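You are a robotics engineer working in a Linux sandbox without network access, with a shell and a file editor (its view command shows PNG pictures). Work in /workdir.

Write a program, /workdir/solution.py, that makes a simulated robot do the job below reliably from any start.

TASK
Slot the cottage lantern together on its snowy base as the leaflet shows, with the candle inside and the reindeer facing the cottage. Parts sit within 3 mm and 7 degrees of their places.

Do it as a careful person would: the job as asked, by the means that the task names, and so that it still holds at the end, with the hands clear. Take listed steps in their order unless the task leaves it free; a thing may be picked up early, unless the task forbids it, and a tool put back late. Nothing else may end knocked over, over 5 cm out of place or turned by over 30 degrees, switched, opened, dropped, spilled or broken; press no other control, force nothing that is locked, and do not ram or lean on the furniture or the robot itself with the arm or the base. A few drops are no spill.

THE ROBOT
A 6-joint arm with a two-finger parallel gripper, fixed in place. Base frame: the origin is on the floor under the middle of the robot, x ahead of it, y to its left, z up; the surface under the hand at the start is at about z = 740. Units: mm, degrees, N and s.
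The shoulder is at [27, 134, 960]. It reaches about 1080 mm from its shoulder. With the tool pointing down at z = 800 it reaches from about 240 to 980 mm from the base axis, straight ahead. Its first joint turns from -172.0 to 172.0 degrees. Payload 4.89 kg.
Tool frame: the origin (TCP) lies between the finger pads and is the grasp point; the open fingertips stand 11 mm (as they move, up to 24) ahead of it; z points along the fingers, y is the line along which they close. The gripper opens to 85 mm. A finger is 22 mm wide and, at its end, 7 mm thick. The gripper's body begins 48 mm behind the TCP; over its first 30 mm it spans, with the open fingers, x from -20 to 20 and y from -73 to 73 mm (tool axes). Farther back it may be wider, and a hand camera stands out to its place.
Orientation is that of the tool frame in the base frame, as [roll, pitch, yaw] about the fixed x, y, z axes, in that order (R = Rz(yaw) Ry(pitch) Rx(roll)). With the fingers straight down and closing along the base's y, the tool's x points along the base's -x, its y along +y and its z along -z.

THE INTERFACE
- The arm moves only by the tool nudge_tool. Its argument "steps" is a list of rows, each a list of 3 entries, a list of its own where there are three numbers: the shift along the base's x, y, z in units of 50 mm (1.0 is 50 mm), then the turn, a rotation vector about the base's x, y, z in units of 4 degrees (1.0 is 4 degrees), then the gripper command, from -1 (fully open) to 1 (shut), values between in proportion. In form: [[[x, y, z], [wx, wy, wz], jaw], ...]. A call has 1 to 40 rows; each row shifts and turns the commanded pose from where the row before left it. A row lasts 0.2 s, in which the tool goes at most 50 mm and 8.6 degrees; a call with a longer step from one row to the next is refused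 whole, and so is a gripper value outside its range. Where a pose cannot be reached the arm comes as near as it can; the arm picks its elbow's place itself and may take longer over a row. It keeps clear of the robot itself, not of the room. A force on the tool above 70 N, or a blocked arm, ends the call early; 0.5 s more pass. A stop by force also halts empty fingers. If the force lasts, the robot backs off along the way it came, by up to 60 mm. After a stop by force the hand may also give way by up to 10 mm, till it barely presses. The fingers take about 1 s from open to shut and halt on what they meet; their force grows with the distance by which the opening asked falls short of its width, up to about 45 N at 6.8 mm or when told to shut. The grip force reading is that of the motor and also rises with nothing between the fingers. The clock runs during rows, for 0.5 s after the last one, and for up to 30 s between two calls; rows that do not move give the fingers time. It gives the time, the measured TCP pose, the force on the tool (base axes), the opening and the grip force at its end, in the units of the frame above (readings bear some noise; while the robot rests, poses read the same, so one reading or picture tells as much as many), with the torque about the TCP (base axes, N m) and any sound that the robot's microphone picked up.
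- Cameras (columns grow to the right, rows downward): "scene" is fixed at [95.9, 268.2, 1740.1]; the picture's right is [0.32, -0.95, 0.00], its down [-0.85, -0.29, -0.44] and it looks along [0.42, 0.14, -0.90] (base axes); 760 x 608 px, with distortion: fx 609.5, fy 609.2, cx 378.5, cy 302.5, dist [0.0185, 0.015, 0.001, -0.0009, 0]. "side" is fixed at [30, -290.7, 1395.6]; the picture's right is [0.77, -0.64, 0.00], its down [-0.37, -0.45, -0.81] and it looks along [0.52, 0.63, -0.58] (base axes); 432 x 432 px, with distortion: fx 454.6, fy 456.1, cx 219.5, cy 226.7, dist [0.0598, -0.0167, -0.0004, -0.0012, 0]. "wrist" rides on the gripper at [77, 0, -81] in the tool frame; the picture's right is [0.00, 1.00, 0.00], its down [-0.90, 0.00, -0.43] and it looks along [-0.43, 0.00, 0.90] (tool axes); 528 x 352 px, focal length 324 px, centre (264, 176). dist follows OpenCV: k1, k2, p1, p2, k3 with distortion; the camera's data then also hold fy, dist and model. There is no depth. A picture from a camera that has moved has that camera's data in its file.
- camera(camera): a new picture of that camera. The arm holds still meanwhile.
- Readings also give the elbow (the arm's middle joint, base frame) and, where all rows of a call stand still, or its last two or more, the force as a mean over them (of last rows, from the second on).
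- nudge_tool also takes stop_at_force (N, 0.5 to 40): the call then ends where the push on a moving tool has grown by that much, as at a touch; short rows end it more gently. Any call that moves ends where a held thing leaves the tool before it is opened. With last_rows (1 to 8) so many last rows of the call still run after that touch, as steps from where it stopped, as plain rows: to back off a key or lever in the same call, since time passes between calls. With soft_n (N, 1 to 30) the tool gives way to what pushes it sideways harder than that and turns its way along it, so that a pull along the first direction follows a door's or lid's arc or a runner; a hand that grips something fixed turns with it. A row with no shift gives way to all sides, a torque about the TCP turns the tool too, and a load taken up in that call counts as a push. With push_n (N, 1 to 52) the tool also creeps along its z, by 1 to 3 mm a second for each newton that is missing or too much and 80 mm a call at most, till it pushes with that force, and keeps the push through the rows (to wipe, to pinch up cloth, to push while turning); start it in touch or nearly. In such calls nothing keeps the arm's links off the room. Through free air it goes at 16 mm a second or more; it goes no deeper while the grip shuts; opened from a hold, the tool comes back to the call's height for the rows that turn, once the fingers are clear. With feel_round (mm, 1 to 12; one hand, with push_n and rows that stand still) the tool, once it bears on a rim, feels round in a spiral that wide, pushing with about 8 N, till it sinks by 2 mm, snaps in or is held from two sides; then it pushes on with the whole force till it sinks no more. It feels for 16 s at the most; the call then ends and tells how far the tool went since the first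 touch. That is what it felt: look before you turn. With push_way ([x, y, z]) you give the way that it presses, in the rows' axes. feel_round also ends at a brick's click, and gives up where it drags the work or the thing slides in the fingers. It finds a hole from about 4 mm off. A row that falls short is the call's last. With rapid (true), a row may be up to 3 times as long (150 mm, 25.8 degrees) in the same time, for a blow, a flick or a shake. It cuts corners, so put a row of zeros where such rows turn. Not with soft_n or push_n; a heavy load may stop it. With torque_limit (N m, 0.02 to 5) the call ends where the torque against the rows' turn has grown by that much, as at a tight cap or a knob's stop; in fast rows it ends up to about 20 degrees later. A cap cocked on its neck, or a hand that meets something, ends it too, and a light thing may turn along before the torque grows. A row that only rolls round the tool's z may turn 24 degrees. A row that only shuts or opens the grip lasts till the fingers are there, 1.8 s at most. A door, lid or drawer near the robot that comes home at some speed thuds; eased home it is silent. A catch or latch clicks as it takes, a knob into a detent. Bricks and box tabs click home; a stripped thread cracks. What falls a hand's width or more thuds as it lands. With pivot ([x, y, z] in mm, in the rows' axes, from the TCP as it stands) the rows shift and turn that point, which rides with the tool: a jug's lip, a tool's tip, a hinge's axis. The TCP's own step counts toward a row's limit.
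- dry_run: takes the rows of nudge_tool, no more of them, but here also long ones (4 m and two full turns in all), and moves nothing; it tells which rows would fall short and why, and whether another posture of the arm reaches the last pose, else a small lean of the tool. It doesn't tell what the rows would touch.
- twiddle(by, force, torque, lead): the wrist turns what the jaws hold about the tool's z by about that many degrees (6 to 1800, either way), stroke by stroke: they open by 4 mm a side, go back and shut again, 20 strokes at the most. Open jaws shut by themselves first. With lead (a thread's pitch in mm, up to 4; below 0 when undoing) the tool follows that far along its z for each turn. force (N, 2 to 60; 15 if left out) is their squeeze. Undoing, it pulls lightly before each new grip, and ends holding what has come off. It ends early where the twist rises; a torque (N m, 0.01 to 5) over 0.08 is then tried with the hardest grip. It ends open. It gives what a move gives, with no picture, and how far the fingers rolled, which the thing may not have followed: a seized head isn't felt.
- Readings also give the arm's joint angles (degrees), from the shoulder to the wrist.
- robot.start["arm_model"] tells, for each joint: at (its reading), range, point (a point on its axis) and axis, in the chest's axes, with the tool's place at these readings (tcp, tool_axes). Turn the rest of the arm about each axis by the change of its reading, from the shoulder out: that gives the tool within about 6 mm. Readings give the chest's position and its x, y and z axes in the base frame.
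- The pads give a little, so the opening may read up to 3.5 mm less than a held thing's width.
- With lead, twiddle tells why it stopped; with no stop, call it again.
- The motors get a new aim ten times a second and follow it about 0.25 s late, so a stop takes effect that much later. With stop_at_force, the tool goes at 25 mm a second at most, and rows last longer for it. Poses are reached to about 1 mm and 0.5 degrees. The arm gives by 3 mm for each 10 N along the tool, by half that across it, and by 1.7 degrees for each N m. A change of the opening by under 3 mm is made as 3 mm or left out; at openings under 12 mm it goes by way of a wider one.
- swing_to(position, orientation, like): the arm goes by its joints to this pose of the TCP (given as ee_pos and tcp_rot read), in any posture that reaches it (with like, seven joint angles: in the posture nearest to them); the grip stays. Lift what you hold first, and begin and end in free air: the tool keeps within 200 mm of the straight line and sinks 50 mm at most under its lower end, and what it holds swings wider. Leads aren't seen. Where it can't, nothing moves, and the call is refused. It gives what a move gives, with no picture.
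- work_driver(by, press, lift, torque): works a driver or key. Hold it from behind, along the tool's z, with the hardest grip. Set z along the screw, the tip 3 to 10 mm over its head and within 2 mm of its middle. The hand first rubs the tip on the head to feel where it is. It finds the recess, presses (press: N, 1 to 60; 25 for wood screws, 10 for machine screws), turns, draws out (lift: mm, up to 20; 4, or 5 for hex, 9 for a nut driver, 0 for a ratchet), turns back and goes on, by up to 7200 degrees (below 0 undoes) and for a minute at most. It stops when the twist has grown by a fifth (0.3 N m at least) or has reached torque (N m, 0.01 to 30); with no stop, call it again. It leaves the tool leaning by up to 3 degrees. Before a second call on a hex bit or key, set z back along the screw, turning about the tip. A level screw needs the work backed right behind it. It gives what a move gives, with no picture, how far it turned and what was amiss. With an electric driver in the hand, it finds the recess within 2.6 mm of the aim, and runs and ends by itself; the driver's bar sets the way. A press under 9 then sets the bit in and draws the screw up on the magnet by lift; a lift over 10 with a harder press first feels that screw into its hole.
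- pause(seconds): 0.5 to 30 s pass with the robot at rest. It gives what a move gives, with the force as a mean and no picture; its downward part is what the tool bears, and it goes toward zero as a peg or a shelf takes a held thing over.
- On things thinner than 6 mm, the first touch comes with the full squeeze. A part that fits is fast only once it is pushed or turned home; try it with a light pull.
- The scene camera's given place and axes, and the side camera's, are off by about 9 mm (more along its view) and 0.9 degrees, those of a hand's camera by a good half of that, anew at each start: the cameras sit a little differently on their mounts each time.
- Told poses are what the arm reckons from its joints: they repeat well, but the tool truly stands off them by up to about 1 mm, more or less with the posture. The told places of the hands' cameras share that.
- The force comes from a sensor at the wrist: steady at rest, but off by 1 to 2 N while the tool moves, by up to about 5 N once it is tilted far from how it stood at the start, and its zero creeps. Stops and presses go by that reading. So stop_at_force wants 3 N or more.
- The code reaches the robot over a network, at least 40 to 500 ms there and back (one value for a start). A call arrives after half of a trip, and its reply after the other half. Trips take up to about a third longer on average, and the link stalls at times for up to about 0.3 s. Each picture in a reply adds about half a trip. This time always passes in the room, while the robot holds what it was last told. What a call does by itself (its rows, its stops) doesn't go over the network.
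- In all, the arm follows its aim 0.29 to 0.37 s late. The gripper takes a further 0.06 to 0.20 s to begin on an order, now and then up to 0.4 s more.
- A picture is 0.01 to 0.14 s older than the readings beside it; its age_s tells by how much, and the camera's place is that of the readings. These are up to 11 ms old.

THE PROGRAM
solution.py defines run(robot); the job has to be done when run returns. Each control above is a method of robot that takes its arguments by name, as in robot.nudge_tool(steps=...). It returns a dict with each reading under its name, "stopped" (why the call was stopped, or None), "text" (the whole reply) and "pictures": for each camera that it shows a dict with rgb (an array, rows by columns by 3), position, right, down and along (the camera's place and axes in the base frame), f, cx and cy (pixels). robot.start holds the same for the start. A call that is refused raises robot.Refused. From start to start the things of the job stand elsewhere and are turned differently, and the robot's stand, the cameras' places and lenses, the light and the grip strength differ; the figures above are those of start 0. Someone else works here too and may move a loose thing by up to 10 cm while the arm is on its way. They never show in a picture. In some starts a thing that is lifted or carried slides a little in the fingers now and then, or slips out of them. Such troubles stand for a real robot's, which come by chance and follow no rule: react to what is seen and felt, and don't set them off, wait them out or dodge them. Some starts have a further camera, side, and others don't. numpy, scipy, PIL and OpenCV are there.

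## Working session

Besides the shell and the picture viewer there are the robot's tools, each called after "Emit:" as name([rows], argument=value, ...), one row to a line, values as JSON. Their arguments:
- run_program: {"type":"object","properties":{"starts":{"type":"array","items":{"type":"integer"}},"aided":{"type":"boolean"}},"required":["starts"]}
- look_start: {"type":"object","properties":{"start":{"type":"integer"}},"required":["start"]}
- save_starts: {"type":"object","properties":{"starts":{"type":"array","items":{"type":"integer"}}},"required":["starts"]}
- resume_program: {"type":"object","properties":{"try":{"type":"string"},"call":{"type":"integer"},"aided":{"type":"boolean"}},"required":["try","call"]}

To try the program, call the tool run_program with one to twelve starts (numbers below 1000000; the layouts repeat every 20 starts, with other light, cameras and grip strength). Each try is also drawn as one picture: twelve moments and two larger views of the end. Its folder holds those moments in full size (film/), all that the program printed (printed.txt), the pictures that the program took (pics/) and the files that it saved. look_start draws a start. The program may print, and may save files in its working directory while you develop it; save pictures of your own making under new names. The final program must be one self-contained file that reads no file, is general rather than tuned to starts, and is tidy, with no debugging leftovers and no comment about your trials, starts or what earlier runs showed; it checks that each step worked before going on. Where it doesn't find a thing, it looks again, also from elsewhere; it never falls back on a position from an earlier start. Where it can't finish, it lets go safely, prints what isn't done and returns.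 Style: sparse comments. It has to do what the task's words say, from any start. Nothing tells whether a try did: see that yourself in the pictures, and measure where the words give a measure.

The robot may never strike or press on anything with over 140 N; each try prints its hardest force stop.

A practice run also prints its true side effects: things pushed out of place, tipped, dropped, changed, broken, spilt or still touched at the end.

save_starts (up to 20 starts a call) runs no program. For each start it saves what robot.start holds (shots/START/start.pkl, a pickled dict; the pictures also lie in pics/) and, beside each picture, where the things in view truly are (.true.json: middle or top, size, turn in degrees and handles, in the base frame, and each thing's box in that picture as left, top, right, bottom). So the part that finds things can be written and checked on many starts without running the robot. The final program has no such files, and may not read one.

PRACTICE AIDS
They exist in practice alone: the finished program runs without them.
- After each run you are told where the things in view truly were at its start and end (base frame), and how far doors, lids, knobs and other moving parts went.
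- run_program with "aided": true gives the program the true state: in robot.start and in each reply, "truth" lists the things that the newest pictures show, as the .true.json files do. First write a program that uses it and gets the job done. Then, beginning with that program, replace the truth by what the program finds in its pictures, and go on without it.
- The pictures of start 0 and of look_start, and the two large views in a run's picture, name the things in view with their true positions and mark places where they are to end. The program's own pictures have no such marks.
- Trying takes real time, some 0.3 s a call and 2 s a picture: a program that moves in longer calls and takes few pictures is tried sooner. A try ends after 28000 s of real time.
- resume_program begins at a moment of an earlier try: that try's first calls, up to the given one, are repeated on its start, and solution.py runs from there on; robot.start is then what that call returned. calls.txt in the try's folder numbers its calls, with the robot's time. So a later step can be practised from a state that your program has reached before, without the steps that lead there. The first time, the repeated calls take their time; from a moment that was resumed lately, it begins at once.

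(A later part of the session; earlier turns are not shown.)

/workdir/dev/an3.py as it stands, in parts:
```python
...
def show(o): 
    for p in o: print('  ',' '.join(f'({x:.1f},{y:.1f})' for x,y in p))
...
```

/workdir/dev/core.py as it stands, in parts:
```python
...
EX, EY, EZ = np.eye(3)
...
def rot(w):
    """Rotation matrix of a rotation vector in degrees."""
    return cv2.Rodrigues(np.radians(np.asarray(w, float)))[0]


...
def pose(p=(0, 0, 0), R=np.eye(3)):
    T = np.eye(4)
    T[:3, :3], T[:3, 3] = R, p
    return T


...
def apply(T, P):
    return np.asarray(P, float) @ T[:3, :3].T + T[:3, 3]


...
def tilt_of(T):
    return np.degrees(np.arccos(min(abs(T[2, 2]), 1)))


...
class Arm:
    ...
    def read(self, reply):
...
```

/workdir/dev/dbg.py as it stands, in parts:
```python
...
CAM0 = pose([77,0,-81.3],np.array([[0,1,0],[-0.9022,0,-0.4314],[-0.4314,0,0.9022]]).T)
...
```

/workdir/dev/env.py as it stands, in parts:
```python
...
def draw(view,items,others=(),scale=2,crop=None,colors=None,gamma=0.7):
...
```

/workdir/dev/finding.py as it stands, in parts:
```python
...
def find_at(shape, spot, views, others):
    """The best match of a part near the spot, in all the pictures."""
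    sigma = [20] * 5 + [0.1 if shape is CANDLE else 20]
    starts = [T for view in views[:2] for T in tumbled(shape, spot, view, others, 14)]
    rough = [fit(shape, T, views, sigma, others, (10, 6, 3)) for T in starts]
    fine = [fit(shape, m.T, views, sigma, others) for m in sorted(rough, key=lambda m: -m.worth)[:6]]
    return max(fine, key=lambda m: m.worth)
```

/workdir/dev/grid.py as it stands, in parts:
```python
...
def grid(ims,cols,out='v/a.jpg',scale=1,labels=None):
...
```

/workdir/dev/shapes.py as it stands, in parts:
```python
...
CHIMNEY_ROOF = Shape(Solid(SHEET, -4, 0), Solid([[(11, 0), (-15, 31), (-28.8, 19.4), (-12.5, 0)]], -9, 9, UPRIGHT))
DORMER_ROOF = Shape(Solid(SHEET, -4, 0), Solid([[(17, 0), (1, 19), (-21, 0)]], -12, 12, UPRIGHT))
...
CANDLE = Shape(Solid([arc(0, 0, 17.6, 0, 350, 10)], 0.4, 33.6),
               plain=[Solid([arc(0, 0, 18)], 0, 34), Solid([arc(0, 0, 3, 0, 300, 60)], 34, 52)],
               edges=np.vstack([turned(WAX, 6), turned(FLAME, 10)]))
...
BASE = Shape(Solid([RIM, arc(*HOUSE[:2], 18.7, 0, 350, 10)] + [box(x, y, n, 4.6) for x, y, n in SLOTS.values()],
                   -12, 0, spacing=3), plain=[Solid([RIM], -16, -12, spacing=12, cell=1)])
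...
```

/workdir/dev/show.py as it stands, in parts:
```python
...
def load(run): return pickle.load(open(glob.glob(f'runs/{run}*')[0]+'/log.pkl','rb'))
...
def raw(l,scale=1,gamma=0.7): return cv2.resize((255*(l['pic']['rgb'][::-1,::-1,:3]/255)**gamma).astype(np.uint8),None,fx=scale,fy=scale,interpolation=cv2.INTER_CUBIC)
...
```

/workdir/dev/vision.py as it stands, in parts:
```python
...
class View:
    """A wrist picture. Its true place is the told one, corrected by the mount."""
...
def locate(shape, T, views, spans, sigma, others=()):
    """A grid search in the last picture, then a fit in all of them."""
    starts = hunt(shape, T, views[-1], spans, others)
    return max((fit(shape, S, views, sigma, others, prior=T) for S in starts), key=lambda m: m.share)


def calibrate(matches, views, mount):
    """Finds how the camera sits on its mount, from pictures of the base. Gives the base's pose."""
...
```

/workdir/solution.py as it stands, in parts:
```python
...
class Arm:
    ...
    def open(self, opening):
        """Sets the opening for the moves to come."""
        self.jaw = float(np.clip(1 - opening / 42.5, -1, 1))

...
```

```bash
cd /workdir; cat dev/parts.py dev/scene.py
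```

```text
# ---------------------------------------------------------------- the kit

class Thing:
    def __init__(self, name, shape):
        self.name, self.shape, self.T = name, shape, None

    @property
    def centre(self):
        return apply(self.T, self.shape.middle)


class Grip:
    def __init__(self, G, width, cost):
        self.G, self.width, self.cost = G, width, cost


def grips(width, spots, leans=(0, 15, -15, 30, -30, 45, -45), turn=0, flipped=0):
    """Grips that close along the part's y (turn 90: its x), with a spot (x, z) 12 mm behind the fingertips."""
    found = []
    for rank, (x, z) in enumerate(spots):
        for lean in leans:
            R = rot(EY * lean) @ DOWN
            G = pose(R=rot(EZ * turn)) @ pose((x, 0, z) - (linkage(width)[1] - 12) * R[:, 2], R)
            found += [Grip(G @ pose(R=rot(EZ * flip)), width, 0.5 * rank + cost) for flip, cost in ((0, 0), (180, flipped))]
    return found


class Part(Thing):
    """place: where it belongs on the base. depth: its way in. turns: those about z that leave it alike."""

    def __init__(self, name, shape, place, depth, holds, turns=(0, 180), rack=None):
        super().__init__(name, shape)
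        self.place, self.depth, self.holds, self.rack = place, depth, holds, rack
        self.turns = [pose(R=rot(EZ * a)) for a in turns]
        self.is_roof = shape in (DORMER_ROOF, CHIMNEY_ROOF)
        self.placed = False

    def alike(self):
        """The poses that look like its own; for a lying candle, those with a level y."""
        if self.shape is not CANDLE or tilt_of(self.T) < 45:
            return [self.T @ S for S in self.turns]
        z = self.T[:3, 2]
        return [pose(self.T[:3, 3], np.array([np.cross(y, z), y, z]).T) for y in unit(np.cross([EZ, -EZ], z))]


def on_base(x, y, yaw=0):
    return pose((x, y, 0), rot(EZ * yaw))


def on_gables(yaw):
    R = rot(EZ * yaw) @ rot(EY * PITCH)
    return pose(HOUSE + RIDGE * EZ + R @ (41, 0, 4), R)


def kit(walls, garden):
    """The parts in the leaflet's order, with their places on the two boards."""
    slot = {name: on_base(x, y) for name, (x, y, _) in SLOTS.items()}
    left, right = (on_base(HOUSE[0] + x, HOUSE[1], 90) for x in (-38, 38))
    gable, wall = grips(4, [(0, 48), (0, 58), (0, 68)]), grips(4, [(0, 35), (0, 42)])
    fence = grips(47, [(0, 18), (0, 21)], (15, -15, 30, -30), 90)
    dormer = grips(24, [(1, 14), (1, 16), (1, 18)], (-20, -10, -30, 0, -40), flipped=30)
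    chimney = grips(18, [(-12, 18), (-15, 22)], (-20, -10, -30, 0, -40), flipped=30)
    return [
        Part("candle", CANDLE, pose(HOUSE - 12 * EZ), 12,
             grips(36, [(0, 28), (2, 31), (3, 34)], (0, 15, 30, 45, 50, 55, 60)), range(0, 360, 30)),
        Part("door gable", DOOR_GABLE, slot["door"], TAB, gable, rack=(walls, (65, 82, 0))),
        Part("window gable", WINDOW_GABLE, slot["window"], TAB, gable, rack=(walls, (-65, 82, 0))),
        Part("left wall", WALL, left, 60, wall, rack=(walls, (65, 30, -12))),
        Part("right wall", WALL, right, 60, wall, rack=(walls, (-65, 30, -12))),
        Part("dormer roof", DORMER_ROOF, on_gables(180), 7, dormer, (0,)),
        Part("chimney roof", CHIMNEY_ROOF, on_gables(0), 7, chimney, (0,)),
        Part("tabbed fir half", TABBED_FIR, slot["fir"], TAB, grips(4, [(0, 30), (0, 46)]), rack=(garden, (-88, 70, 0))),
        Part("pointed fir half", POINTED_FIR, slot["fir"] @ on_base(0, 0, 90), 76,
             grips(4, [(18, 30), (20, 40), (18, 54)], (0, 15, 30, 45)), rack=(garden, (0, 70, -12))),
        Part("reindeer", REINDEER, slot["deer"], TAB, grips(4, [(-6, 22), (-3, 32)]), (0,), (garden, (87.5, 70, 0))),
        Part("left fence", FENCE, slot["left"], TAB, fence, rack=(garden, (-50, 0, 0))),
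        Part("right fence", FENCE, slot["right"], TAB, fence, rack=(garden, (50, 0, 0)))]


# ---------------------------------------------------------------- the table top

OPEN = 12


def lean_cost(tool):
    return (tilt_of(tool) / 20) ** 2 if tool[2, 2] < -0.3 else np.inf


class Scene:
    """What stands where, and which poses of the hand are free."""

    def __init__(self, kin):
        self.kin, self.table = kin, 740.0
        self.base, self.leaflet = Thing("base", BASE), Thing("leaflet", LEAFLET)
        self.boards = [Thing("wall board", BOARD), Thing("garden board", BOARD)]
        self.parts = kit(*self.boards)
        self.things = [self.base, self.leaflet] + self.boards + self.parts

    def around(self, thing, reach=260):
        """The things that may hide this one."""
        return [(t.shape, t.T) for t in self.things if t is not thing and t.T is not None
                and np.linalg.norm(t.centre - thing.centre) < reach]

    def shift_base(self, T):
        for part in self.parts:
            if part.placed:
                part.T = T @ inv(self.base.T) @ part.T
        self.base.T = T

    def room(self, shape, T, skip=None):
        """The gap between a shape and everything else, up to 30 mm."""
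        P = apply(T, shape.points)
        gap = min(30.0, P[:, 2].min() - self.table)
        for thing in self.things:
            if thing is skip or thing.T is None:
                continue
            near = P[np.linalg.norm(P - thing.centre, axis=1) < thing.shape.radius + 30]
            if len(near):
                own = thing.shape.distance(thing.T, near).min()
                if own < 25:
                    own = min(own, shape.distance(T, apply(thing.T, thing.shape.points)).min())
                gap = min(gap, own - (15 if thing is self.leaflet else 0))
        return gap

    def strain(self, T, grip, part):
        """How awkward it is for the arm and the hand to come down on a part at this pose, or to leave it."""
        tool, gap = T @ grip.G, np.inf
        for extra, h in ((OPEN, 0), (0, 0), (OPEN, 12), (OPEN, 30)):
            gap = min(gap, self.room(hand_shape(grip.width + extra), shifted(tool, h * EZ), part))
            if gap < 0.5:
                return np.inf
        ease = min(self.kin.ease(shifted(tool, h * EZ)) for h in (0, 70))
        return np.inf if ease < 0 else 0.6 * max(0, 4.5 - gap) ** 2 + 0.3 * max(0, 12 - ease)

    def easiest(self, poses, grip, part, bound):
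        best = None
        for T in poses:
            cost = lean_cost(T @ grip.G)
            if cost < bound:
                cost += self.strain(T, grip, part)
                if cost < bound:
                    best, bound = T, cost - 0.1
        return best, bound + 0.1

    def plan(self, part, places):
        """The best way from the part's pose to one of the places, as (pose, grip, place), or None."""
        starts, best, bound = part.alike(), None, 60.0
        least = [[min(lean_cost(T @ g.G) for T in poses) for poses in (starts, places)] for g in part.holds]
        for grip, (a, b) in sorted(zip(part.holds, least), key=lambda o: o[0].cost + sum(o[1])):
            if grip.cost + a + b < bound and part.shape.distance(inv(grip.G), hand_shape(grip.width + 2).points).min() > 0.3:
                start, a = self.easiest(starts, grip, part, bound - grip.cost - b)
                if start is not None:
                    place, b = self.easiest(places, grip, part, bound - grip.cost - a)
                    if place is not None:
                        best, bound = (start, grip, place), grip.cost + a + b - 0.2
        return best
```

```bash
cd /workdir; cat dev/job.py; cat dev/dbg.py dev/truthful.py
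```

```text
# ---------------------------------------------------------------- the job

class Trouble(Exception):
    pass


def looking(at, distance, azimuth, elevation):
    h, el = heading(azimuth), np.radians(elevation)
    z, x = np.cos(el) * h - np.sin(el) * EZ, np.cross(EZ, h)
    return pose(at - distance * z, np.array([x, np.cross(z, x), z]).T)


def bearing(p):
    return np.degrees(np.arctan2(p[1], p[0]))


class Job:
    def __init__(self, robot):
        self.robot, self.arm = robot, Arm(robot)
        self.scene = Scene(self.arm.kin)
        self.mount = np.eye(4)
        self.lens = inv(self.arm.T) @ place_of(robot.start["pictures"]["wrist"])
        self.pictures = 1
        self.load = self.held = self.grip = None

    # -- moving and looking

    def look(self, tag=""):
        reply = self.robot.camera(camera="wrist")
        picture = reply["pictures"]["wrist"]
        self.pictures += 1
        self.lens = self.lens @ twist(offset_of(inv(self.arm.T @ self.lens) @ place_of(picture)) / self.pictures)
        view = View(picture, self.lens, self.arm.width, self.mount)
        record(self, tag, reply, view)  #D
        return view

    def raised(self, tool, height):
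        """The pose lifted till the hand and its load are so high over the table, and drawn into reach."""
        P = hand_shape(40).points
        if self.load:
            P = np.vstack([P, apply(self.held, self.load.shape.points)])
        tool = shifted(tool, EZ * max(0, self.scene.table + height - apply(tool, P)[:, 2].min()))
        while np.hypot(*tool[:2, 3]) > 600 and self.arm.kin.ease(tool) < -4:
            tool = shifted(tool, -15 * heading(bearing(tool[:3, 3])))
        return tool

    def go(self, goal, height=125):
        """Up, across and down."""
        hand = hand_shape(85)
        for extra in (0, 70, 160):
            legs = [self.raised(T, height + extra) for T in (self.arm.aim, goal)]
            if min(self.scene.room(hand, T, self.load) for T in self.arm.path(legs[0], legs[1:], 50, 25)) > 12:
                break
        if not self.arm.reach(*legs, goal):
            raise Trouble("the arm was stopped on its way: %s" % self.arm.stopped)

    def watch(self, at, distance, wishes, tag=""):
        """A picture from the first of these (azimuth, elevation) that is free, or None."""
        for azimuth, elevation in wishes:
            tool = looking(at, distance, azimuth, elevation) @ inv(self.lens)
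            if self.arm.kin.ease(tool) > 0 and self.scene.room(hand_shape(85), tool, self.load) > 20:
                self.go(tool)
                return self.look(tag)

    def watch_part(self, part, skip=0):
        """A picture of a plate's face, or of anything else from above."""
        out = bearing(part.centre)
        wishes = [(out + d, el) for el in (65, 55, 45) for d in (0, 45, -45)]
        if part.rack and abs(part.T[2, 1]) < 0.7:
            face = yaw_of(part.T) + 90
            sides = sorted((face + d for d in (0, 180, 30, -30, 150, -150)),
                           key=lambda a: abs(wrap(a - out)) / 3 + 90 * abs(np.sin(np.radians(a - face))))
            wishes = [(a, el) for a in sides for el in (45, 55)] + wishes
        self.arm.open(85)
        return self.watch(part.centre, 230, wishes[skip:] + wishes[:skip], part.name)

    # -- finding

    def calibrate(self):
        base, views, matches = self.scene.base, [], []
        for turn, el in ((0, 52), (-90, 64), (-45, 90), (45, 90), (90, 64)):
            out = bearing(base.centre)
            view = self.watch(base.T[:3, 3], 230, [(out + turn, el), (out + turn, el - 12), (out + turn / 2, el - 12)], "base")
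            match = view and locate(BASE, base.T, [view], (10, 10, 10, 0, 0, 3), [20] * 6)
            say("cal", match and round(match.share, 2))  #D
            if match and match.share > 0.6:
                views.append(view)
                matches.append(match)
        base.T = calibrate(matches, views, self.mount)
        self.scene.table = base.T[2, 3] - 16
        say("mount", offset_of(self.mount), "base", offset_of(base.T))  #D

    def track_base(self, view, span):
        scene = self.scene
        match = locate(BASE, scene.base.T, [view], (span, span, 0, 0, 0, span / 2), (5, 5, 0.3, 0.05, 0.05, 3), scene.around(scene.base))
        say("  base", round(match.share, 2), match.count, offset_of(inv(scene.base.T) @ match.T))  #D
        if match.share > 0.55 and match.count > 40:
            scene.shift_base(match.T)
            return True
        return False

    def slack(self, part):
        if part.rack:
            return (5, 5, 0.3, 1, 0.3, 5)
        return (5, 5, 0.5, 0.5, 0.5, 0.1) if part.shape is CANDLE and tilt_of(part.T) < 45 else (5, 5, 5, 6, 6, 6)

    def sight(self, part):
        view = self.watch_part(part)
        spans = (8, 8, 0, 0, 0, 4) if part.rack else (8, 8, 8, 0, 0, 0) if part.shape is CANDLE else (8, 8, 4, 10, 10, 0)
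        match = locate(part.shape, part.T, [view], spans, self.slack(part), self.scene.around(part))
        say("  sight", round(match.share, 2), match.count, offset_of(inv(part.T) @ match.T))  #D
        part.T = match.T
        return view

    # -- handling

    def pick(self, part, view):
        arm, scene = self.arm, self.scene
        plan = scene.plan(part, [scene.base.T @ part.place @ S for S in part.turns])
        if plan is None:
            raise Trouble("no grip")
        part.T, grip, place = plan
        tool = part.T @ grip.G
        lift = apply(part.T, part.shape.points)[:, 2].max() + 8 - apply(tool, hand_shape(grip.width).points)[:, 2].min()
        arm.open(grip.width + OPEN)
        self.go(shifted(tool, lift * EZ))
        near = self.look("above " + part.name)
        match = fit(part.shape, part.T, [view, near], self.slack(part), scene.around(part))
        say("  near", round(match.share, 2), match.count, offset_of(inv(part.T) @ match.T), "tilts", round(tilt_of(tool)), round(tilt_of(place @ grip.G)))  #D
        part.T = match.T
        tool = part.T @ grip.G
        if not arm.move(shifted(tool, (lift - 5) * EZ), tool, step=5, rest=1, stop_at_force=8):
            raise Trouble("touched on the way down")
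        width = arm.grip(0)
        say("  grip", width, "force", arm.force, "err", offset_of(inv(tool) @ arm.T))  #D
        if abs(width - grip.width + 1) > 3:
            raise Trouble("missed")
        self.held = twist(offset_of(inv(arm.T) @ part.T @ grip.G) * [1, 0, 1, 0, 1, 0]) @ inv(grip.G)
        self.load, self.grip = part, grip
        self.look("gripped " + part.name)  #D
        ok = arm.move(shifted(arm.aim, 16 * EZ), shifted(arm.aim, 70 * EZ), step=8)
        say("  lift", ok, arm.stopped, arm.width, arm.force)  #D
        if not ok or arm.width < grip.width - 3:
            raise Trouble("slipped at lift")
        return inv(scene.base.T) @ place

    def track_load(self, view, search=True):
        part = self.load
        prior = view.tool @ self.held
        part.T = prior
        shut = np.abs(self.grip.G[:3, 1]) > 0.5
        others = self.scene.around(part)
        if self.grip.width < 10:
            down = -prior[2, :3]
            starts = [prior @ pose(down * d) for d in np.arange(-1, 14, 1.0)]
            best = max((fit(part.shape, T, [view], (0.3, 0.3, 0.5, 0.3, 0.2, 0.3), others, (2, 1.5)) for T in starts), key=lambda m: m.share)
            say("  load", round(best.share, 2), best.count, offset_of(inv(prior) @ best.T))  #D
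            if np.linalg.norm(offset_of(inv(prior) @ best.T)[:3]) > 2.5:
                part.T = best.T
        else:
            sigma = np.r_[np.where(shut, 0.4, 6), np.where(shut, 8, 0.5)]
            spans = np.r_[np.where(shut, 0, 8), np.where(shut, 8, 0)] * search
            match = locate(part.shape, prior, [view], spans, sigma, others)
            say("  load", round(match.share, 2), match.count, offset_of(inv(prior) @ match.T))  #D
            if part.shape is not CANDLE or np.linalg.norm(offset_of(inv(prior) @ match.T)) > 3:
                part.T = match.T
        self.held = inv(view.tool) @ part.T

    def aim_at(self, T):
        return T @ inv(self.held)

    def put(self, part, place):
        arm, scene = self.arm, self.scene
        high = pose((-15, 0, 70)) if part.is_roof else pose((0, 0, part.depth + 6))
        self.go(self.raised(self.aim_at(scene.base.T @ place @ high), 115))
        view = self.look("high " + part.name)
        self.track_load(view)
        self.track_base(view, 6)
        if not (self.seat_roof(part, place, view) if part.is_roof else self.seat(part, place)):
            raise Trouble("did not go in")
        arm.grip(self.grip.width + OPEN)
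        self.load, part.T, part.placed = None, scene.base.T @ place, True
        arm.move(shifted(arm.aim, 50 * EZ), step=10)

    def seat(self, part, place):
        arm, scene = self.arm, self.scene

        def tool(height, aside=(0, 0)):
            return self.aim_at(scene.base.T @ place @ pose((*aside, height)))

        arm.reach(tool(part.depth + 8), step=20)
        view = self.look("low " + part.name)
        self.track_load(view)
        self.track_base(view, 2)
        for aside in ((0, 0), (0, 0.8), (0, -0.8), (1.5, 0), (-1.5, 0), (0, 1.6), (0, -1.6)):
            arm.reach(tool(part.depth + 4, aside), step=10)
            e0 = offset_of(inv(scene.base.T @ place) @ arm.T @ self.held)  #D
            if part.depth < 20 or arm.move(tool(8, aside), step=2.5, stop_at_force=4):
                arm.move(tool(-3, aside), step=1, stop_at_force=5)
            left = offset_of(inv(scene.base.T @ place) @ arm.T @ self.held)
            say("  seat", aside, e0, "->", left, "F", arm.force, (arm.stopped or "")[:20])  #D
            if left[2] < 7.5:
                return True
            self.look("blocked " + part.name)  #D
            arm.move(shifted(arm.aim, EZ * (part.depth + 4 - left[2])), step=5)
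        return False

    def seat_roof(self, part, place, view):
        """The slots leave half a millimetre along the ridge, so the roof is steered by the gables' tabs."""
        arm, scene = self.arm, self.scene
        gables = [p for p in scene.parts if "gable" in p.name]
        slots = np.array([-16, 0, -4])
        for bias in (0, 0.3, -0.3, 0, 0.6, -0.6):
            seat, shifts = scene.base.T @ place, []
            for gable in gables:
                match = fit(gable.shape, gable.T, [view], (0.4, 0.4, 0.2, 1.5, 0.2, 1), scene.around(gable))
                gable.T = match.T
                tab = max(apply(gable.T, [(23.6, 0, 82.9), (-23.6, 0, 82.9)]), key=lambda p: p @ seat[:3, 0])
                shifts.append(apply(inv(seat), tab) - [-16, 0, 3])
                say("  tab", round(match.share, 2), match.count, np.round(shifts[-1], 2).tolist())  #D
            seat = seat @ pose(np.mean(shifts, axis=0) * [1, 1, 0])
            pair = Shape(*(s.moved(inv(seat) @ g.T) for g in gables for s in g.shape.solids))
            others = [(p.shape, p.T) for p in scene.parts if p.placed and p not in gables]
            hover = shifted(seat @ pose((-0.8, bias, 7)), 5 * EZ)
            arm.reach(self.aim_at(seat @ pose((-3, 0, 25))), self.aim_at(hover), step=15)
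            roll = 0
            for k in range(8):
                view = self.look("low " + part.name)
                self.track_load(view, False)
                seen = fit(pair, seat, [view], (0.3, 1, 0.3, 0.05, 0.05, 0.05), others + [(part.shape, part.T)])
                miss = apply(inv(seen.T) @ part.T, slots) - apply(inv(seat) @ hover, slots)
                say("  miss", round(seen.share, 2), seen.count, np.round(offset_of(inv(seat) @ seen.T)[:3], 2).tolist(), np.round(miss, 2).tolist(), roll)  #D
                if abs(miss[1]) < 0.17 and abs(miss[0]) < 1 or k == 7:
                    break
                lever = apply(inv(self.held), [0, 0, 0])[2] + 4
                turn = -np.degrees(miss[1] / lever)
                if abs(miss[0]) < 1 and abs(roll + turn) < 1.3:
                    roll += turn
                    arm.move(pose(arm.aim[:3, 3], rot(seat[:3, 0] * turn) @ arm.aim[:3, :3]), rest=1)
                else:
                    shift = -seat[:3, :3] @ (miss - [0, np.radians(roll) * lever, 0])
                    arm.move(pose(arm.aim[:3, 3] + shift, rot(-seat[:3, 0] * roll) @ arm.aim[:3, :3]), rest=1)
                    roll = 0
            entered = shifted(arm.aim, -7.5 * EZ)
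            arm.move(entered, shifted(entered, -7 * seat[:3, 2]), step=0.8, stop_at_force=4)
            left = offset_of(inv(seat) @ arm.T @ self.held)
            say("  seat", bias, left, "F", arm.force, (arm.stopped or "")[:20])  #D
            if left[2] < 3:
                return True
            arm.move(shifted(arm.aim, 5 * EZ), step=2)
            arm.reach(self.aim_at(seat @ pose((-5, 0, 50))), step=15)
            view = self.look("high " + part.name)
            self.track_load(view)
            self.track_base(view, 2)
        return False

    def check(self, part):
        view = self.watch_part(part)
        self.track_base(view, 3)
        match = locate(part.shape, part.T, [view], (2, 2, 4, 0, 0, 0), (3, 3, 3, 4, 4, 0.1 if part.shape is CANDLE else 4), self.scene.around(part))
        say("  check", round(match.share, 2), match.count, offset_of(inv(part.T) @ match.T))  #D

    def build(self):
        truth = survey_truth(self)  #D
        from_truth(self.scene, truth)  #D
        self.calibrate()
        from_truth(self.scene, truth)  #D
        for part in self.scene.parts:
            say(part.name)  #D
            place = self.pick(part, self.sight(part))
            self.put(part, place)
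            self.check(part)


def run(robot):
    job = Job(robot)
    try:
        job.build()
    except Trouble as trouble:
        print("Not done:", trouble)
        job.arm.read(robot.pause(seconds=1))  #D
        job.look("trouble")  #D
        LOG[-1]["truth2"] = robot.camera(camera="scene").get("truth")  #D
    finally:  #D
        finish(job)  #D
import pickle, time
np.set_printoptions(precision=1, suppress=True, linewidth=200)
LOG = []
CAM0 = pose([77,0,-81.3],np.array([[0,1,0],[-0.9022,0,-0.4314],[-0.4314,0,0.9022]]).T)
OUT = open('log.txt', 'w') if __name__ != '__main__' else None
def say(*a, **k): print(*a, flush=True, file=OUT, **k)
def record(job, tag, reply, view):
    pic = dict(reply['pictures']['wrist'])
    LOG.append(dict(tag=tag, pic=pic, T=view.tool.copy(), lens=job.lens.copy(), armT=job.arm.T.copy(), width=job.arm.width, truth=reply.get('truth'), mount=job.mount.copy(), table=job.scene.table,
                    things={t.name: None if t.T is None else t.T.copy() for t in job.scene.things}, held=job.held if job.load else None,
                    load=job.load.name if job.load else None, G=job.grip.G if job.load else None, clock=job.arm.reply['clock']))
    say('#%d %.0fs %s' % (len(LOG) - 1, reply.get('clock') or job.arm.reply['clock'], tag), end=' ')
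def finish(job):
    pickle.dump(LOG, open('log.pkl', 'wb'))
    print('placed', sum(p.placed for p in job.scene.parts))
def survey_truth(job):
    truth = {t['name']: t for t in job.robot.start['truth']}
    job.arm.move(pose([job.arm.T[0, 3], job.arm.T[1, 3], 1070], job.arm.T[:3, :3]))
    for az in (52, 31, 10, -11):
        job.watch(heading(az) * 760 + [0, 0, 750], 460, [(az, 66), (az, 58)], 'survey')
        truth.update({t['name']: t for t in LOG[-1]['truth']})
    if len(truth) < 14:
        job.watch(heading(20) * 800 + [0, 0, 850], 460, [(20, 40)], 'survey')
        truth.update({t['name']: t for t in LOG[-1]['truth']})
    return list(truth.values())
def from_truth(scene, truth):
    by={}
    for t in truth: by.setdefault(t['name'],[]).append(t)
    def flat(t,z,dy=0): return pose([*t['centre'][:2],z],rot(EZ*t['yaw']))
    z=scene.table
    if scene.base.T is None: scene.base.T=flat(by['snowy base'][0],z+16)
    if 'cottage lantern leaflet' in by: scene.leaflet.T=flat(by['cottage lantern leaflet'][0],z)@pose([0,-96,0])
    for b in scene.boards: b.T=flat(by[b.name][0],z+15)
    for p in scene.parts:
        if p.placed: continue
        if p.rack: p.T=p.rack[0].T@pose(p.rack[1])
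        elif p.name=='candle':
            t=by['battery candle'][0]
            if t['tilt']<45: p.T=pose([*t['centre'][:2],t['foot_top_z'][0]+z-740])
            else:
                R=rot(EZ*t['yaw'])@rot(EX*-90); p.T=pose(np.array([*t['centre'][:2],z+18])-26*R[:,2],R)
        else:
            t=by[p.name][0]; h=t['size'][2]
            p.T=pose([*t['centre'][:2],t['centre'][2]-h/2+4+z-740],rot(EZ*(t['yaw']+(180 if 'dormer' in p.name else 0))))
```

```bash
cd /workdir; cat dev/f1.py dev/env.py dev/show.py dev/resume.py dev/x2.py dev/grid.py; ls runs; ls runs/008_start21 runs/012_start1; cat /tmp/sub.py; ls shots/0
```

```text
exec(open('/workdir/dev/show.py').read())
ims=[]
for d in sorted(glob.glob('runs/008*')):
    L=pickle.load(open(d+'/log.pkl','rb'))
    mount=np.eye(4)
    vs=[View(l['pic'],CAM0,l['width'],mount) for l in L if l['tag']=='survey']
    t0=time.time(); tb=Table(vs,740); print(d[5:],tb.hue*100,tb.outline.min(0),tb.outline.max(0))
    f=tb.filled(vs,748); im=cv2.cvtColor(np.uint8(127+127*f),cv2.COLOR_GRAY2RGB)
    cv2.polylines(im,[np.int32((tb.outline-GRID[0,0])/CELL)[:,::-1].copy()],True,(255,0,0)); ims.append(im[::-1,::-1])
    for name,shape,z,yaws in (('base',BASE,16,range(0,180,3)),('board',BOARD,15,range(0,180,2)),('leaf',LEAFLET,0,range(-180,0,2))):
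        c=tb.scan(shape,z,vs,yaws,8)
        if shape is BASE: c=[T@pose(R=rot(EZ*a)) for T in c for a in (0,180)]
        ms=[fit(shape,T,vs,(20,20,5,.1,.1,5),(),(8,5,4)) for T in c]
        o=sorted(range(len(ms)),key=lambda i:-ms[i].worth)
        print('  ',name,*['#%d %s %.0f %.2f %.1f |'%(i,ms[i].T[:2,3].round(),yaw_of(ms[i].T),ms[i].share,ms[i].worth) for i in o[:3]],round(time.time()-t0,1))
grid(ims,3)
import os,sys,glob,time,json
sys.path.insert(0,'/workdir/dev')
from grid import grid
for _f in ['core','shapes','vision','parts','scene','finding','job','dbg','truthful']:
    if os.path.exists(f'/workdir/dev/{_f}.py'): exec(compile(open(f'/workdir/dev/{_f}.py').read(),_f+'.py','exec'))
def draw(view,items,others=(),scale=2,crop=None,colors=None,gamma=0.7):
    im=cv2.resize((255*(view.rgb/255)**gamma).astype(np.uint8),None,fx=scale,fy=scale,interpolation=cv2.INTER_CUBIC); allp=[]
    for k,(sh,T) in enumerate(items):
        P,n=view.edges(sh,T,list(others)+[it for it in items if it[1] is not T])
        if not len(P): continue
        uv=view.project(apply(T,P)); q,ok=view.nearest_edge(uv,n,1.5); good=ok&(np.linalg.norm(q-uv,axis=1)<0.9); allp.append(uv)
        for p,g in zip((uv+.5)*scale-.5,good): cv2.circle(im,(int(round(p[0])),int(round(p[1]))),1 if scale>2 else 0 if scale<2 else 1,(0,255,0) if g else (0,80,255),-1)
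    if crop and allp:
        c=((np.vstack(allp).min(0)+np.vstack(allp).max(0))/2*scale).astype(int); w,h=crop
        x=int(np.clip(c[0]-w//2,0,im.shape[1]-w)); y=int(np.clip(c[1]-h//2,0,im.shape[0]-h)); im=im[y:y+h,x:x+w]
    return np.ascontiguousarray(im[::-1,::-1])
exec(open('/workdir/dev/env.py').read())
SH={t.name:t.shape for t in Scene(None).things}
def load(run): return pickle.load(open(glob.glob(f'runs/{run}*')[0]+'/log.pkl','rb'))
def vw(l): return View(l['pic'],l.get('lens',CAM0),l['width'],l['mount'])
def items(l,names=None):
    d=dict(l['things'])
    if l['load']: d[l['load']]=l['T']@l['held']
    return [(SH[n],T) for n,T in d.items() if T is not None and (names is None or n in names)]
def raw(l,scale=1,gamma=0.7): return cv2.resize((255*(l['pic']['rgb'][::-1,::-1,:3]/255)**gamma).astype(np.uint8),None,fx=scale,fy=scale,interpolation=cv2.INTER_CUBIC)
if __name__=='__main__' and len(sys.argv)>2 and sys.argv[0].endswith('show.py'):
    L=load(sys.argv[1]); idx=eval(sys.argv[2]); mode=sys.argv[3] if len(sys.argv)>3 else 'raw'
    cols=2 if len(idx)<=6 else 3; sc=1.5 if cols==2 else 1
    grid([raw(L[i],sc) if mode=='raw' else cv2.resize(draw(vw(L[i]),items(L[i])),None,fx=sc/2,fy=sc/2,interpolation=cv2.INTER_AREA) for i in idx],cols,labels=[f"{i} {L[i]['tag']}" for i in idx])
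import sys,pickle,glob,base64,subprocess
# usage: resume.py RUN PIC SCRIPT  -> solution.py that restores the job as it was at that picture
run,i,script=sys.argv[1],int(sys.argv[2]),sys.argv[3]
d=glob.glob(f'/workdir/runs/{run}*')[0]
l=dict(pickle.load(open(d+'/log.pkl','rb'))[i]); l.pop('pic'); l.pop('truth')
cams=[x.split()[0] for x in open(d+'/calls.txt') if 'camera' in x]
subprocess.run(['bash','/workdir/dev/build.sh'])
with open('/workdir/solution.py','a') as f:
    f.write(f'\nimport base64\nSTATE=pickle.loads(base64.b64decode({base64.b64encode(pickle.dumps(l))!r}))\n')
    f.write('''
def restore(robot):
    st=dict(pickle.loads(base64.b64decode(START0))); st.update({k:v for k,v in robot.start.items() if v is not None and k!='pictures'})
    class R:
        start=st
        def __getattr__(self,n): return getattr(robot,n)
    job=Job(R()); job.mount[:]=STATE['mount']; job.scene.table=STATE['table']; job.lens=STATE.get('lens',CAM0); job.pictures=30
    for t in job.scene.things: t.T=STATE['things'][t.name]
    for p in job.scene.parts:
        p.placed=np.linalg.norm(p.T[:3,3]-(job.scene.base.T@p.place)[:3,3])<4
        if p.name==STATE['load']:
            job.load=p; job.held=STATE['held']; job.grip=[g for g in p.holds if np.allclose(g.G,STATE['G'])][0]; p.placed=False
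    job.arm.open(0 if job.load else STATE['width'])
    return job
''')
    s0=pickle.load(open('/workdir/shots/0/start.pkl','rb')); s0['pictures']={'wrist':{k:v for k,v in s0['pictures']['wrist'].items() if k!='rgb'}}
    f.write(f'START0={base64.b64encode(pickle.dumps(s0))!r}\n')
    f.write(open(script).read())
print('resume at call',int(cams[i])-1,d)

def true_of(part, truth, c):
    n=part.name; key=n.split()[-1] if 'roof' not in n and 'gable' not in n and 'fir' not in n else n
    tr=sorted([t for t in truth if key in t['name']],key=lambda t:np.linalg.norm(t['centre']-c))
    return tr[0] if tr else None
_tl=Job.track_load
def track_load(self, view, search=True):
    part=self.load; before=self.held.copy()
    _tl(self, view, search)
    if self.grip.width<10 or part.shape is CANDLE:
        T=view.tool@before; c=apply(T,part.shape.middle); t=true_of(part,LOG[-1]['truth'],c)
        e=t['centre']-c
        say('  true slide',e)
        if np.linalg.norm(e)>2.2: T=shifted(T,EZ*e[2])
        part.T=T; self.held=inv(view.tool)@T
Job.track_load=track_load
_mv=Arm.move
class Dropped(Exception): pass
def mv(self,*a,**k):
    ok=_mv(self,*a,**k)
    if self.stopped and 'left the tool' in self.stopped: raise Dropped()
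    return ok
Arm.move=mv
def build(self):
    truth = survey_truth(self); from_truth(self.scene, truth); self.calibrate(); from_truth(self.scene, truth)
    gone=set(); P={p.name:p for p in self.scene.parts}
    for part in self.scene.parts:
        if ('wall' in part.name or part.is_roof) and gone&{'door gable','window gable'} or 'pointed' in part.name and 'tabbed fir half' in gone: continue
        say('\n'+part.name)
        try:
            from_truth(self.scene, LOG[-1]['truth'] if len(LOG[-1]['truth'])==15 and not gone else truth)
            place=self.pick(part,self.sight(part)); self.put(part,place); self.check(part)
        except Dropped:
            g=[l for l in LOG if l['tag'].startswith('gripped')][-1]
            T=self.arm.T@self.held; c=apply(T,part.shape.middle)
            say('DROP',part.name,'after',round(self.arm.reply['clock']-g['clock'],1),'s at',c,'from',apply(g['T']@g['held'],part.shape.middle),'width',self.arm.width,self.arm.reply['text'][:150])
            self.load=None; self.arm.read(self.robot.pause(seconds=1)); self.arm.aim=self.arm.T.copy(); self.arm.open(85)
            for az in (0,60,-60): self.watch(np.r_[c[:2],750],300,[(bearing(c)+az,75),(bearing(c)+az,60),(bearing(c),50)],'dropped '+part.name)
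            t=true_of(part,LOG[-1]['truth'],c); say('LANDED',t); print('drop',part.name,t and (t['centre'],t['tilt']))
            gone.add(part.name); part.placed=False
        except Trouble as e:
            say('TROUBLE',e); print('trouble',part.name,e); self.look('trouble')
            if self.load: return
            gone.add(part.name); self.arm.grip(30); self.arm.move(shifted(self.arm.aim,80*EZ))
Job.build=build
import pickle,sys,numpy as np,cv2
def grid(ims,cols,out='v/a.jpg',scale=1,labels=None):
    ims=[cv2.resize(np.ascontiguousarray(i),None,fx=scale,fy=scale,interpolation=cv2.INTER_CUBIC if scale>1 else cv2.INTER_AREA) for i in ims]
    H=max(i.shape[0] for i in ims);W=max(i.shape[1] for i in ims)
    rows=(len(ims)+cols-1)//cols
    g=np.zeros((rows*H,cols*W,3),np.uint8)
    for k,i in enumerate(ims):
        if labels is not None: cv2.putText(i,str(labels[k]),(3,14),0,0.5,(255,255,0),1)
        g[k//cols*H:k//cols*H+i.shape[0],k%cols*W:k%cols*W+i.shape[1]]=i
    cv2.imwrite(out,g[:,:,::-1],[1,92])
if __name__=='__main__':
    L=pickle.load(open(sys.argv[1]+'/log.pkl','rb'))
    idx=eval(sys.argv[2])
    grid([L[i]['pic']['rgb'][::-1,::-1] for i in idx],3,labels=[f"{i} {L[i]['tag']}" for i in idx])
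002_start1
003_start0
004_start0
005_start0
006_start0
006_start1
007_start0
008_start21
008_start22
008_start23
008_start24
008_start27
008_start29
008_start30
008_start32
009_start4
009_start5
009_start6
010_start5
011_start1
011_start4
011_start5
011_start6
012_start1
012_start10
012_start11
012_start12
012_start13
012_start2
012_start3
012_start4
012_start6
012_start7
012_start8
012_start9
013_start2
runs/008_start21:
calls.txt
film
film.png
log.pkl
pics
printed.txt
solution.py
truth.pkl

runs/012_start1:
calls.txt
film
film.png
log.pkl
log.txt
pics
printed.txt
solution.py
def sub(f,a,b):
    f='/workdir/dev/'+f
    s=open(f).read(); assert s.count(a)==1,(f,a,s.count(a)); open(f,'w').write(s.replace(a,b))
pics
start.pkl
```

View /workdir/start0/pics/000_scene.png

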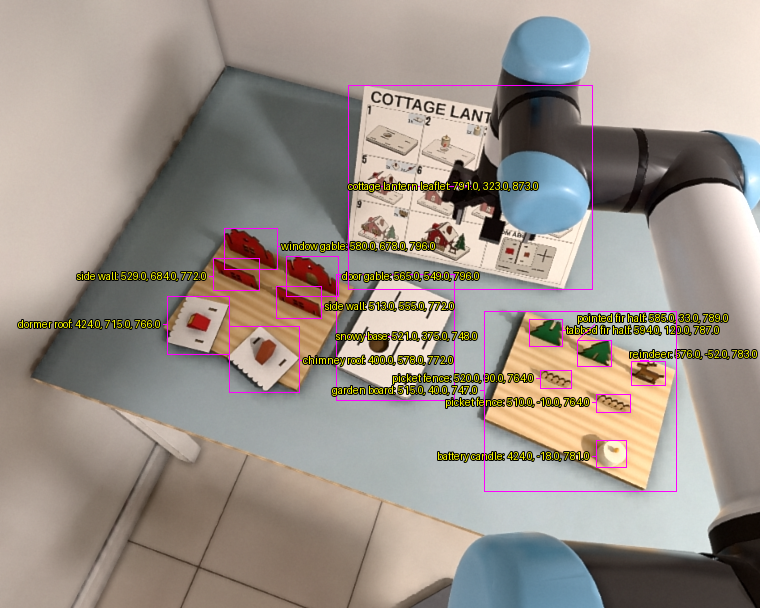

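```bash
cd /workdir; cat > /tmp/r.py <<'E'
import json,glob,pickle,numpy as np
np.set_printoptions(precision=0,suppress=True,linewidth=200)
for s in range(20):
    d={}
    for f in glob.glob(f'shots/{s}/pics/*.true.json'):
        j=json.load(open(f)); j=j if isinstance(j,list) else j.get('things',j)
        for t in j: d[t['name']]=t
    st=pickle.load(open(f'shots/{s}/start.pkl','rb'))
    def f(n):
        t=d.get(n)
        return '%4d %4d %4d'%(*t['centre'][:2],t['yaw']) if t else ' '*14
    print(s,'ee',np.array(st['ee_pos']),*[f(n)+' |' for n in ('snowy base','wall board','garden board','cottage lantern leaflet','dormer roof','chimney roof','battery candle')])
E
python3 /tmp/r.py; cat runs/008_start21/solution.py | tail -40; head -c 1500 runs/012_start3/log.txt
```

```text
0 ee [ 578.  266. 1070.]  521  375   -8 |                |  515   40  -96 |  791  323  -85 |  424  715  -86 |  400  578  158 |  424  -18 -146 |
1 ee [ 559.   40. 1032.]  539  193 -152 |                |  600  -70  -90 |  884  233  -99 |  548  566  -90 |  445  425  118 |  764 -147  -89 |
2 ee [610. -87. 992.]  570  295   -9 |                |  554   13  -94 |                |  442  703   83 |  413  547   -4 |  711  -37 -100 |
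3 ee [477. -40. 980.]  661  195  -60 |                |  686  -87  -89 |                |  603  600 -145 |  501  431   31 |  511 -101   15 |
4 ee [452. 288. 986.]  435  373  -30 |                |  524   95  -91 |  765  341  -91 |  396  730  -91 |  395  591 -150 |  363   55  172 |
5 ee [ 560.  -24. 1037.]  569  296   12 |                |  550   30  -90 |                |  452  664   -7 |  490  538   -2 |  559  -89 -153 |
6 ee [ 430. -100. 1019.]  629  248  179 |                |  648   -2  -84 |                |  545  694  -69 |  551  512  112 |  549  -98 -178 |
7 ee [ 462. -152. 1003.]  625  182  156 |                |  692  -93  -88 |                |  603  583 -126 |  649  472  -82 |  860 -172   92 |
8 ee [ 541. -292. 1018.]  698  165  107 |                |  704 -121 -100 |                |  612  530 -103 |  630  391  -92 |  735 -166   -9 |
9 ee [485. 366. 992.]  463  347  -81 |  552  657  -88 |  572   57  -95 |  876  398 -108 |  462  752 -139 |  400  585   -5 |  507   19  -85 |
10 ee [ 593. -183.  991.]  539  266   45 |                |  538  -24  -90 |                |  486  650   18 |  395  470 -177 |  647 -125  154 |
11 ee [ 433.  220. 1073.]  517  319  -22 |                |  522   11  -88 |  765  359  -91 |  390  652  -77 |  454  550  -80 |  343   16    3 |
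12 ee [ 539.  142. 1075.]  497  295   25 |                |  524   17 -102 |  804  247  -96 |  356  672   51 |  405  513 -165 |  441  -52 -167 |
13 ee [ 537. -103. 1076.]  576  132 -171 |                |  594 -111  -91 |                |  515  549  154 |  537  410  119 |  743 -212 -116 |
14 ee [ 449.  -75. 1010.]  599  219    3 |                |  658  -43  -96 |                |  597  654  -29 |  586  538  -93 |  593  -86   40 |
15 ee [ 452.  -43. 1037.]  519  257  -18 |                |  546  -95  -92 |                |  476  576  -87 |  496  475  -81 |  683 -123   51 |
16 ee [ 272.  536. 1063.]  565  216   67 |                |                |                |  491  561 -176 |  488  446   -5 |  515 -179  -67 |
17 ee [153. 549. 994.]  566  342  178 |                |                |                |  473  701  180 |  518  564 -144 |  532  -70 -120 |
18 ee [ 588.   15. 1020.]  549  261 -152 |                |  548  -11  -93 |  868  260  -71 |  490  659 -112 |  447  517  -34 |  705 -114  -89 |
19 ee [ 525.  196. 1038.]  567  298   -2 |                |  573   -9  -95 |  877  221  -87 |  499  622  170 |  395  494   93 |  407  -39 -146 |
    pickle.dump(LOG,open('log.pkl','wb'))
    return d
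def lookpose(at,dist,az,el):
    h=heading(az); z=np.cos(np.radians(el))*h-np.sin(np.radians(el))*EZ
    x=np.cross(EZ,h); y=np.cross(z,x)
    return pose(np.array(at,float)-dist*z,np.array([x,y,z]).T)@inv(CAM0)
def err(a,T=None):
    T=a.aim if T is None else T
    return np.r_[a.T[:3,3]-T[:3,3],rotvec(a.T[:3,:3]@T[:3,:3].T)]
def goto(a,T,z=930):
    p=a.aim[:3,3]; gs=[]
    if p[2]<z: gs.append(pose([p[0],p[1],z],a.aim[:3,:3]))
    if T[2,3]<z: gs.append(pose([T[0,3],T[1,3],z],T[:3,:3]))
    ok=a.move(*gs,T)
    if not ok: print('STOP',a.stopped)
def run(robot):
    a=Arm(robot); truth={}
    def note(d):
        for t in d.get('truth') or []: truth[(t['name'],t['centre'][1]//40 if t['name'] in('side wall','picket fence') else 0)]=t
    note(robot.start)
    a.move(pose([a.T[0,3],a.T[1,3],1070],a.T[:3,:3]))
    def view(tag,at,dist,opts,z=930):
        rad=np.degrees(np.arctan2(at[1],at[0]))
        for az,el in opts:
            T=lookpose(at,dist,rad+az,el)
            if a.kin.ease(T)>0:
                a.aim=a.T.copy(); goto(a,T,z); note(snap(a,tag)); return
        print('no view',tag)
    for r,el,azs in ((470,80,(-5,28,60)),(760,66,(52,31,10,-11))):
        for az in azs: view('survey',heading(az)*r+[0,0,750],460,[(0,el),(0,el-8)])
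    get=lambda n:np.array(truth[(n,0)]['centre'])
    B=get('snowy base')+[0,0,8]
    for o in [(0,52),(-90,64),(-45,90),(45,90),(90,64)]: view('base',B,230,[o,(o[0],o[1]-12),(o[0]/2,o[1]-12)],z=0)
    for n in ('chimney roof','dormer roof','battery candle'):
        view(n,get(n),210,[(0,80),(0,65),(0,55)]); view(n,get(n),210,[(50,60),(-50,60),(0,50)])
    for n in ('door gable','window gable','pointed fir half'):
        c=get(n); rad=np.degrees(np.arctan2(c[1],c[0])); az=truth[(n,0)]['yaw']+90-rad
        view(n,c,230,[(az,42),(az/2,42),(0,42)])
    a.move(shifted(a.aim,[0,0,80]))
    pickle.dump(truth,open('truth.pkl','wb'))
#0 6s survey #1 10s survey #2 14s survey #3 17s survey #4 22s base cal 1.0
#5 27s base cal 0.99
#6 30s base cal 1.0
#7 36s base cal 0.98
#8 41s base cal 0.99
mount [ 3.5  0.  -7.2 -0.5  0.2  0. ] base [660.7 194.6 755.7   0.    0.  -59.8]

candle
#9 47s candle   sight 0.93 99 [-0.3  0.4 -0.1  0.  -0.2 -0. ]
#10 50s above candle   near 0.93 212 [ 0.1 -0.1 -0.1  0.1 -0.   0. ] tilts 0 0
  grip 36.1 force [-0.2 -1.   0.4] err [ 0.1  0.1 -0.5  0.1  0.1 -0.1]
#11 55s gripped candle   lift True None 36.1 [-0.4 -0.1 -0.9]
#12 62s high candle   load 0.82 123 [ 0.4 -0.2  0.1 -0.1 -0.1 -0. ]
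  true slide [ 0.1 -0.1  1. ]
  base 0.99 285 [-0.  -0.1  0.2 -0.   0.   0. ]
#13 64s low candle   load 0.81 123 [ 0.2 -0.2  0.1 -0.1  0.2  0. ]
  true slide [ 0.1 -0.2  1.3]
  base 1.0 236 [-0.1  0.1 -0.4 -0.  -0.   0. ]
  seat (0, 0) [-0.2 -0.5 15.6  0.  -0.  -0. ] -> [-0.1 -0.2 -0.4  0.  -0.1 -0. ] F [-1.4 -0.6  2.4] 
#14 78s candle   base 0.99 373 [ 0.2 -0.3  0.2  0.   0.  -0. ]
  check 0.93 73 [ 0.1 -0.1 -1.   0.2  0.1 -0. ]

door gable
#15 82s door gable   sight 0.86 531 [-0.  -1.2 -0.  -0.4  0.   0.1]
#16 88s above door gable   near 0.82 736 [ 0.   0.4 -0.3  0.1 -0.  -0.1] tilts 0 0
  grip 3.6 force [ 0.  -0.9  0.2] err [ 0.1 -0.3  0.2 -0.2  0.1 -0.1]
#17 94s gripped door gable   lift True None 3.6 [-0.2 -0.5 -0.5]
#18 100s high door gable   load 0.71 283 [-0.2 -0.2  0.  -0.  -0.1 -0.2]
  true slide [0.  0.3 1. ]
  base 0.98 310 [-0.3  0.4 -0.  -0.   0.   0. ]
#19 102s low door gable   load 
```

```bash
cd /workdir; cat > dev/f2.py <<'E'
exec(open('/workdir/dev/show.py').read())
ims=[];lab=[]
for d in sorted(glob.glob('runs/008*'))[int(sys.argv[1])::2]:
    L=pickle.load(open(d+'/log.pkl','rb')); tr=pickle.load(open(d+'/truth.pkl','rb'))
    mount=np.eye(4)
    vs=[View(l['pic'],CAM0,l['width'],mount) for l in L if l['tag']=='base']
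    b=tr[('snowy base',0)]; T=pose(np.array(b['centre'])+[0,0,8],rot(EZ*b['yaw']))
    Tb=calibrate([locate(BASE,T,[v],(10,10,10,0,0,3),[20]*6) for v in vs],vs,mount)
    for n in ('chimney roof','dormer roof','battery candle'):
        vs=[View(l['pic'],CAM0,l['width'],mount) for l in L if l['tag']==n]
        t=tr[(n,0)]; spot=np.r_[np.array(t['centre'][:2])+np.random.randn(2)*8,748]
        out=[]
        for sh in (CHIMNEY_ROOF,DORMER_ROOF,CANDLE):
            t0=time.time(); m=find_at(sh,spot,vs,[(BASE,Tb)]); out.append((m,sh))
        m,sh=max(out,key=lambda o:o[0].worth)
        print(d[9:],n,len(vs),*['%.2f/%d/%.1f'%(m.share,m.count,m.worth) for m,_ in out],apply(m.T,sh.middle)-t['centre'],round(tilt_of(m.T)),t['tilt'],round(time.time()-t0,1),flush=True)
        ims.append(draw(vs[0],[(sh,m.T)],scale=1,crop=(260,260)))
grid(ims,6,out='v/f2_%s.jpg'%sys.argv[1])
E
export OMP_NUM_THREADS=1 OPENBLAS_NUM_THREADS=1; (python3 dev/f2.py 0 > /tmp/o0 2>&1 & python3 dev/f2.py 1 > /tmp/o1 2>&1; wait); cat /tmp/o0 /tmp/o1
```

```text
start21 chimney roof 2 0.97/584/11.3 0.96/441/9.6 0.44/156/-0.7 [-0.8 -0.4 -1.2] 8 8 5.0
start21 dormer roof 2 0.77/565/6.4 0.96/579/11.1 0.42/150/-1.0 [-0.6  0.4 -0.9] 0 0 4.7
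start21 battery candle 2 0.28/438/-4.5 0.27/456/-5.0 0.94/225/6.6 [-1.8 -0.3 -1. ] 89 90 4.8
start23 chimney roof 2 0.94/612/10.8 0.90/444/8.5 0.48/192/-0.3 [0.1 0.6 1.6] 9 9 4.6
start23 dormer roof 2 0.92/470/9.1 0.95/630/11.4 0.57/160/0.9 [-0.2  1.4  1.5] 0 0 4.3
start23 battery candle 2 0.43/425/-1.5 0.38/511/-2.8 0.98/168/6.2 [ 0.  -0.1  0.8] 1 0 4.4
start27 chimney roof 2 0.94/597/10.7 0.73/613/5.6 0.38/221/-1.8 [ 0.2 -0.9  0.2] 1 0 4.7
start27 dormer roof 2 0.86/472/7.8 0.83/636/8.3 0.46/168/-0.5 [-0.4  0.5  0.5] 0 0 4.4
start27 battery candle 2 0.27/536/-5.3 0.30/407/-4.0 0.96/225/7.0 [-0.1 -0.2 -0.3] 90 90 4.4
start30 chimney roof 2 0.42/464/-1.8 0.45/475/-1.0 0.49/177/-0.2 [ 4.5 -4.3 18.7] 29 0 4.3
start30 dormer roof 2 0.95/454/9.7 0.95/624/11.2 0.57/148/0.8 [-1.4  0.   0.2] 1 0 4.2
start30 battery candle 2 0.44/494/-1.3 0.35/411/-3.1 0.88/161/4.8 [ 0.2 -0.6 -1.6] 3 0 3.9
start22 chimney roof 2 0.87/620/9.2 0.86/459/7.7 0.48/186/-0.2 [0.1 0.5 0.9] 10 11 4.7
start22 dormer roof 2 0.72/600/5.5 0.93/615/10.7 0.54/170/0.5 [-1.2 -0.8  0.5] 1 0 4.7
start22 battery candle 2 0.34/516/-3.7 0.25/384/-4.8 0.92/225/6.3 [-0.9 -0.   0.3] 89 90 4.7
start24 chimney roof 2 0.95/623/11.3 0.89/458/8.3 0.44/198/-0.8 [-2.2 -0.4  0.8] 1 0 4.6
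start24 dormer roof 2 0.66/600/3.9 0.83/606/8.1 0.45/147/-0.6 [-0.5  1.3  0.9] 0 0 4.3
start24 battery candle 2 0.35/499/-3.2 0.42/468/-1.7 0.99/166/6.3 [-1.3  0.4 -0.6] 1 0 4.4
start29 chimney roof 2 0.83/634/8.4 0.50/489/0.0 0.48/143/-0.2 [ 0.4 -0.1 -0.8] 11 11 4.5
start29 dormer roof 2 0.80/508/6.7 0.84/671/8.7 0.39/150/-1.3 [ 0.1  1.2 -0.6] 0 0 4.3
start29 battery candle 2 0.47/464/-0.6 0.47/343/-0.6 0.98/165/6.1 [ 0.2  0.1 -0.8] 2 0 4.1
start32 chimney roof 2 0.95/621/11.2 0.93/458/9.2 0.47/203/-0.5 [ 0.3 -0.   0.8] 1 0 4.2
start32 dormer roof 2 0.74/627/6.0 0.95/636/11.3 0.52/151/0.2 [ 0.3 -0.1 -0.2] 9 9 4.1
start32 battery candle 2 0.52/479/0.4 0.55/408/1.1 0.93/164/5.5 [ 0.8 -0.1 -0.3] 2 0 4.0
```

```bash
cd /workdir; python3 - <<'E'
exec(open('/workdir/dev/show.py').read())
L=load('008_start30'); print([l['tag'] for l in L])
ims=[raw(l) for l in L if l['tag']=='chimney roof']
a=[cv2.imread('v/f2_%d.jpg'%i)[:,:,::-1] for i in (0,)]
top=np.hstack(ims); W=a[0].shape[1]; top=np.pad(top,((0,0),(0,W-top.shape[1]),(0,0)))
cv2.imwrite('v/a.jpg',np.vstack([top,a[0]])[:,:,::-1])
E
```

```text
['survey', 'survey', 'survey', 'survey', 'survey', 'survey', 'survey', 'base', 'base', 'base', 'base', 'base', 'chimney roof', 'chimney roof', 'dormer roof', 'dormer roof', 'battery candle', 'battery candle', 'door gable', 'window gable', 'pointed fir half']
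```

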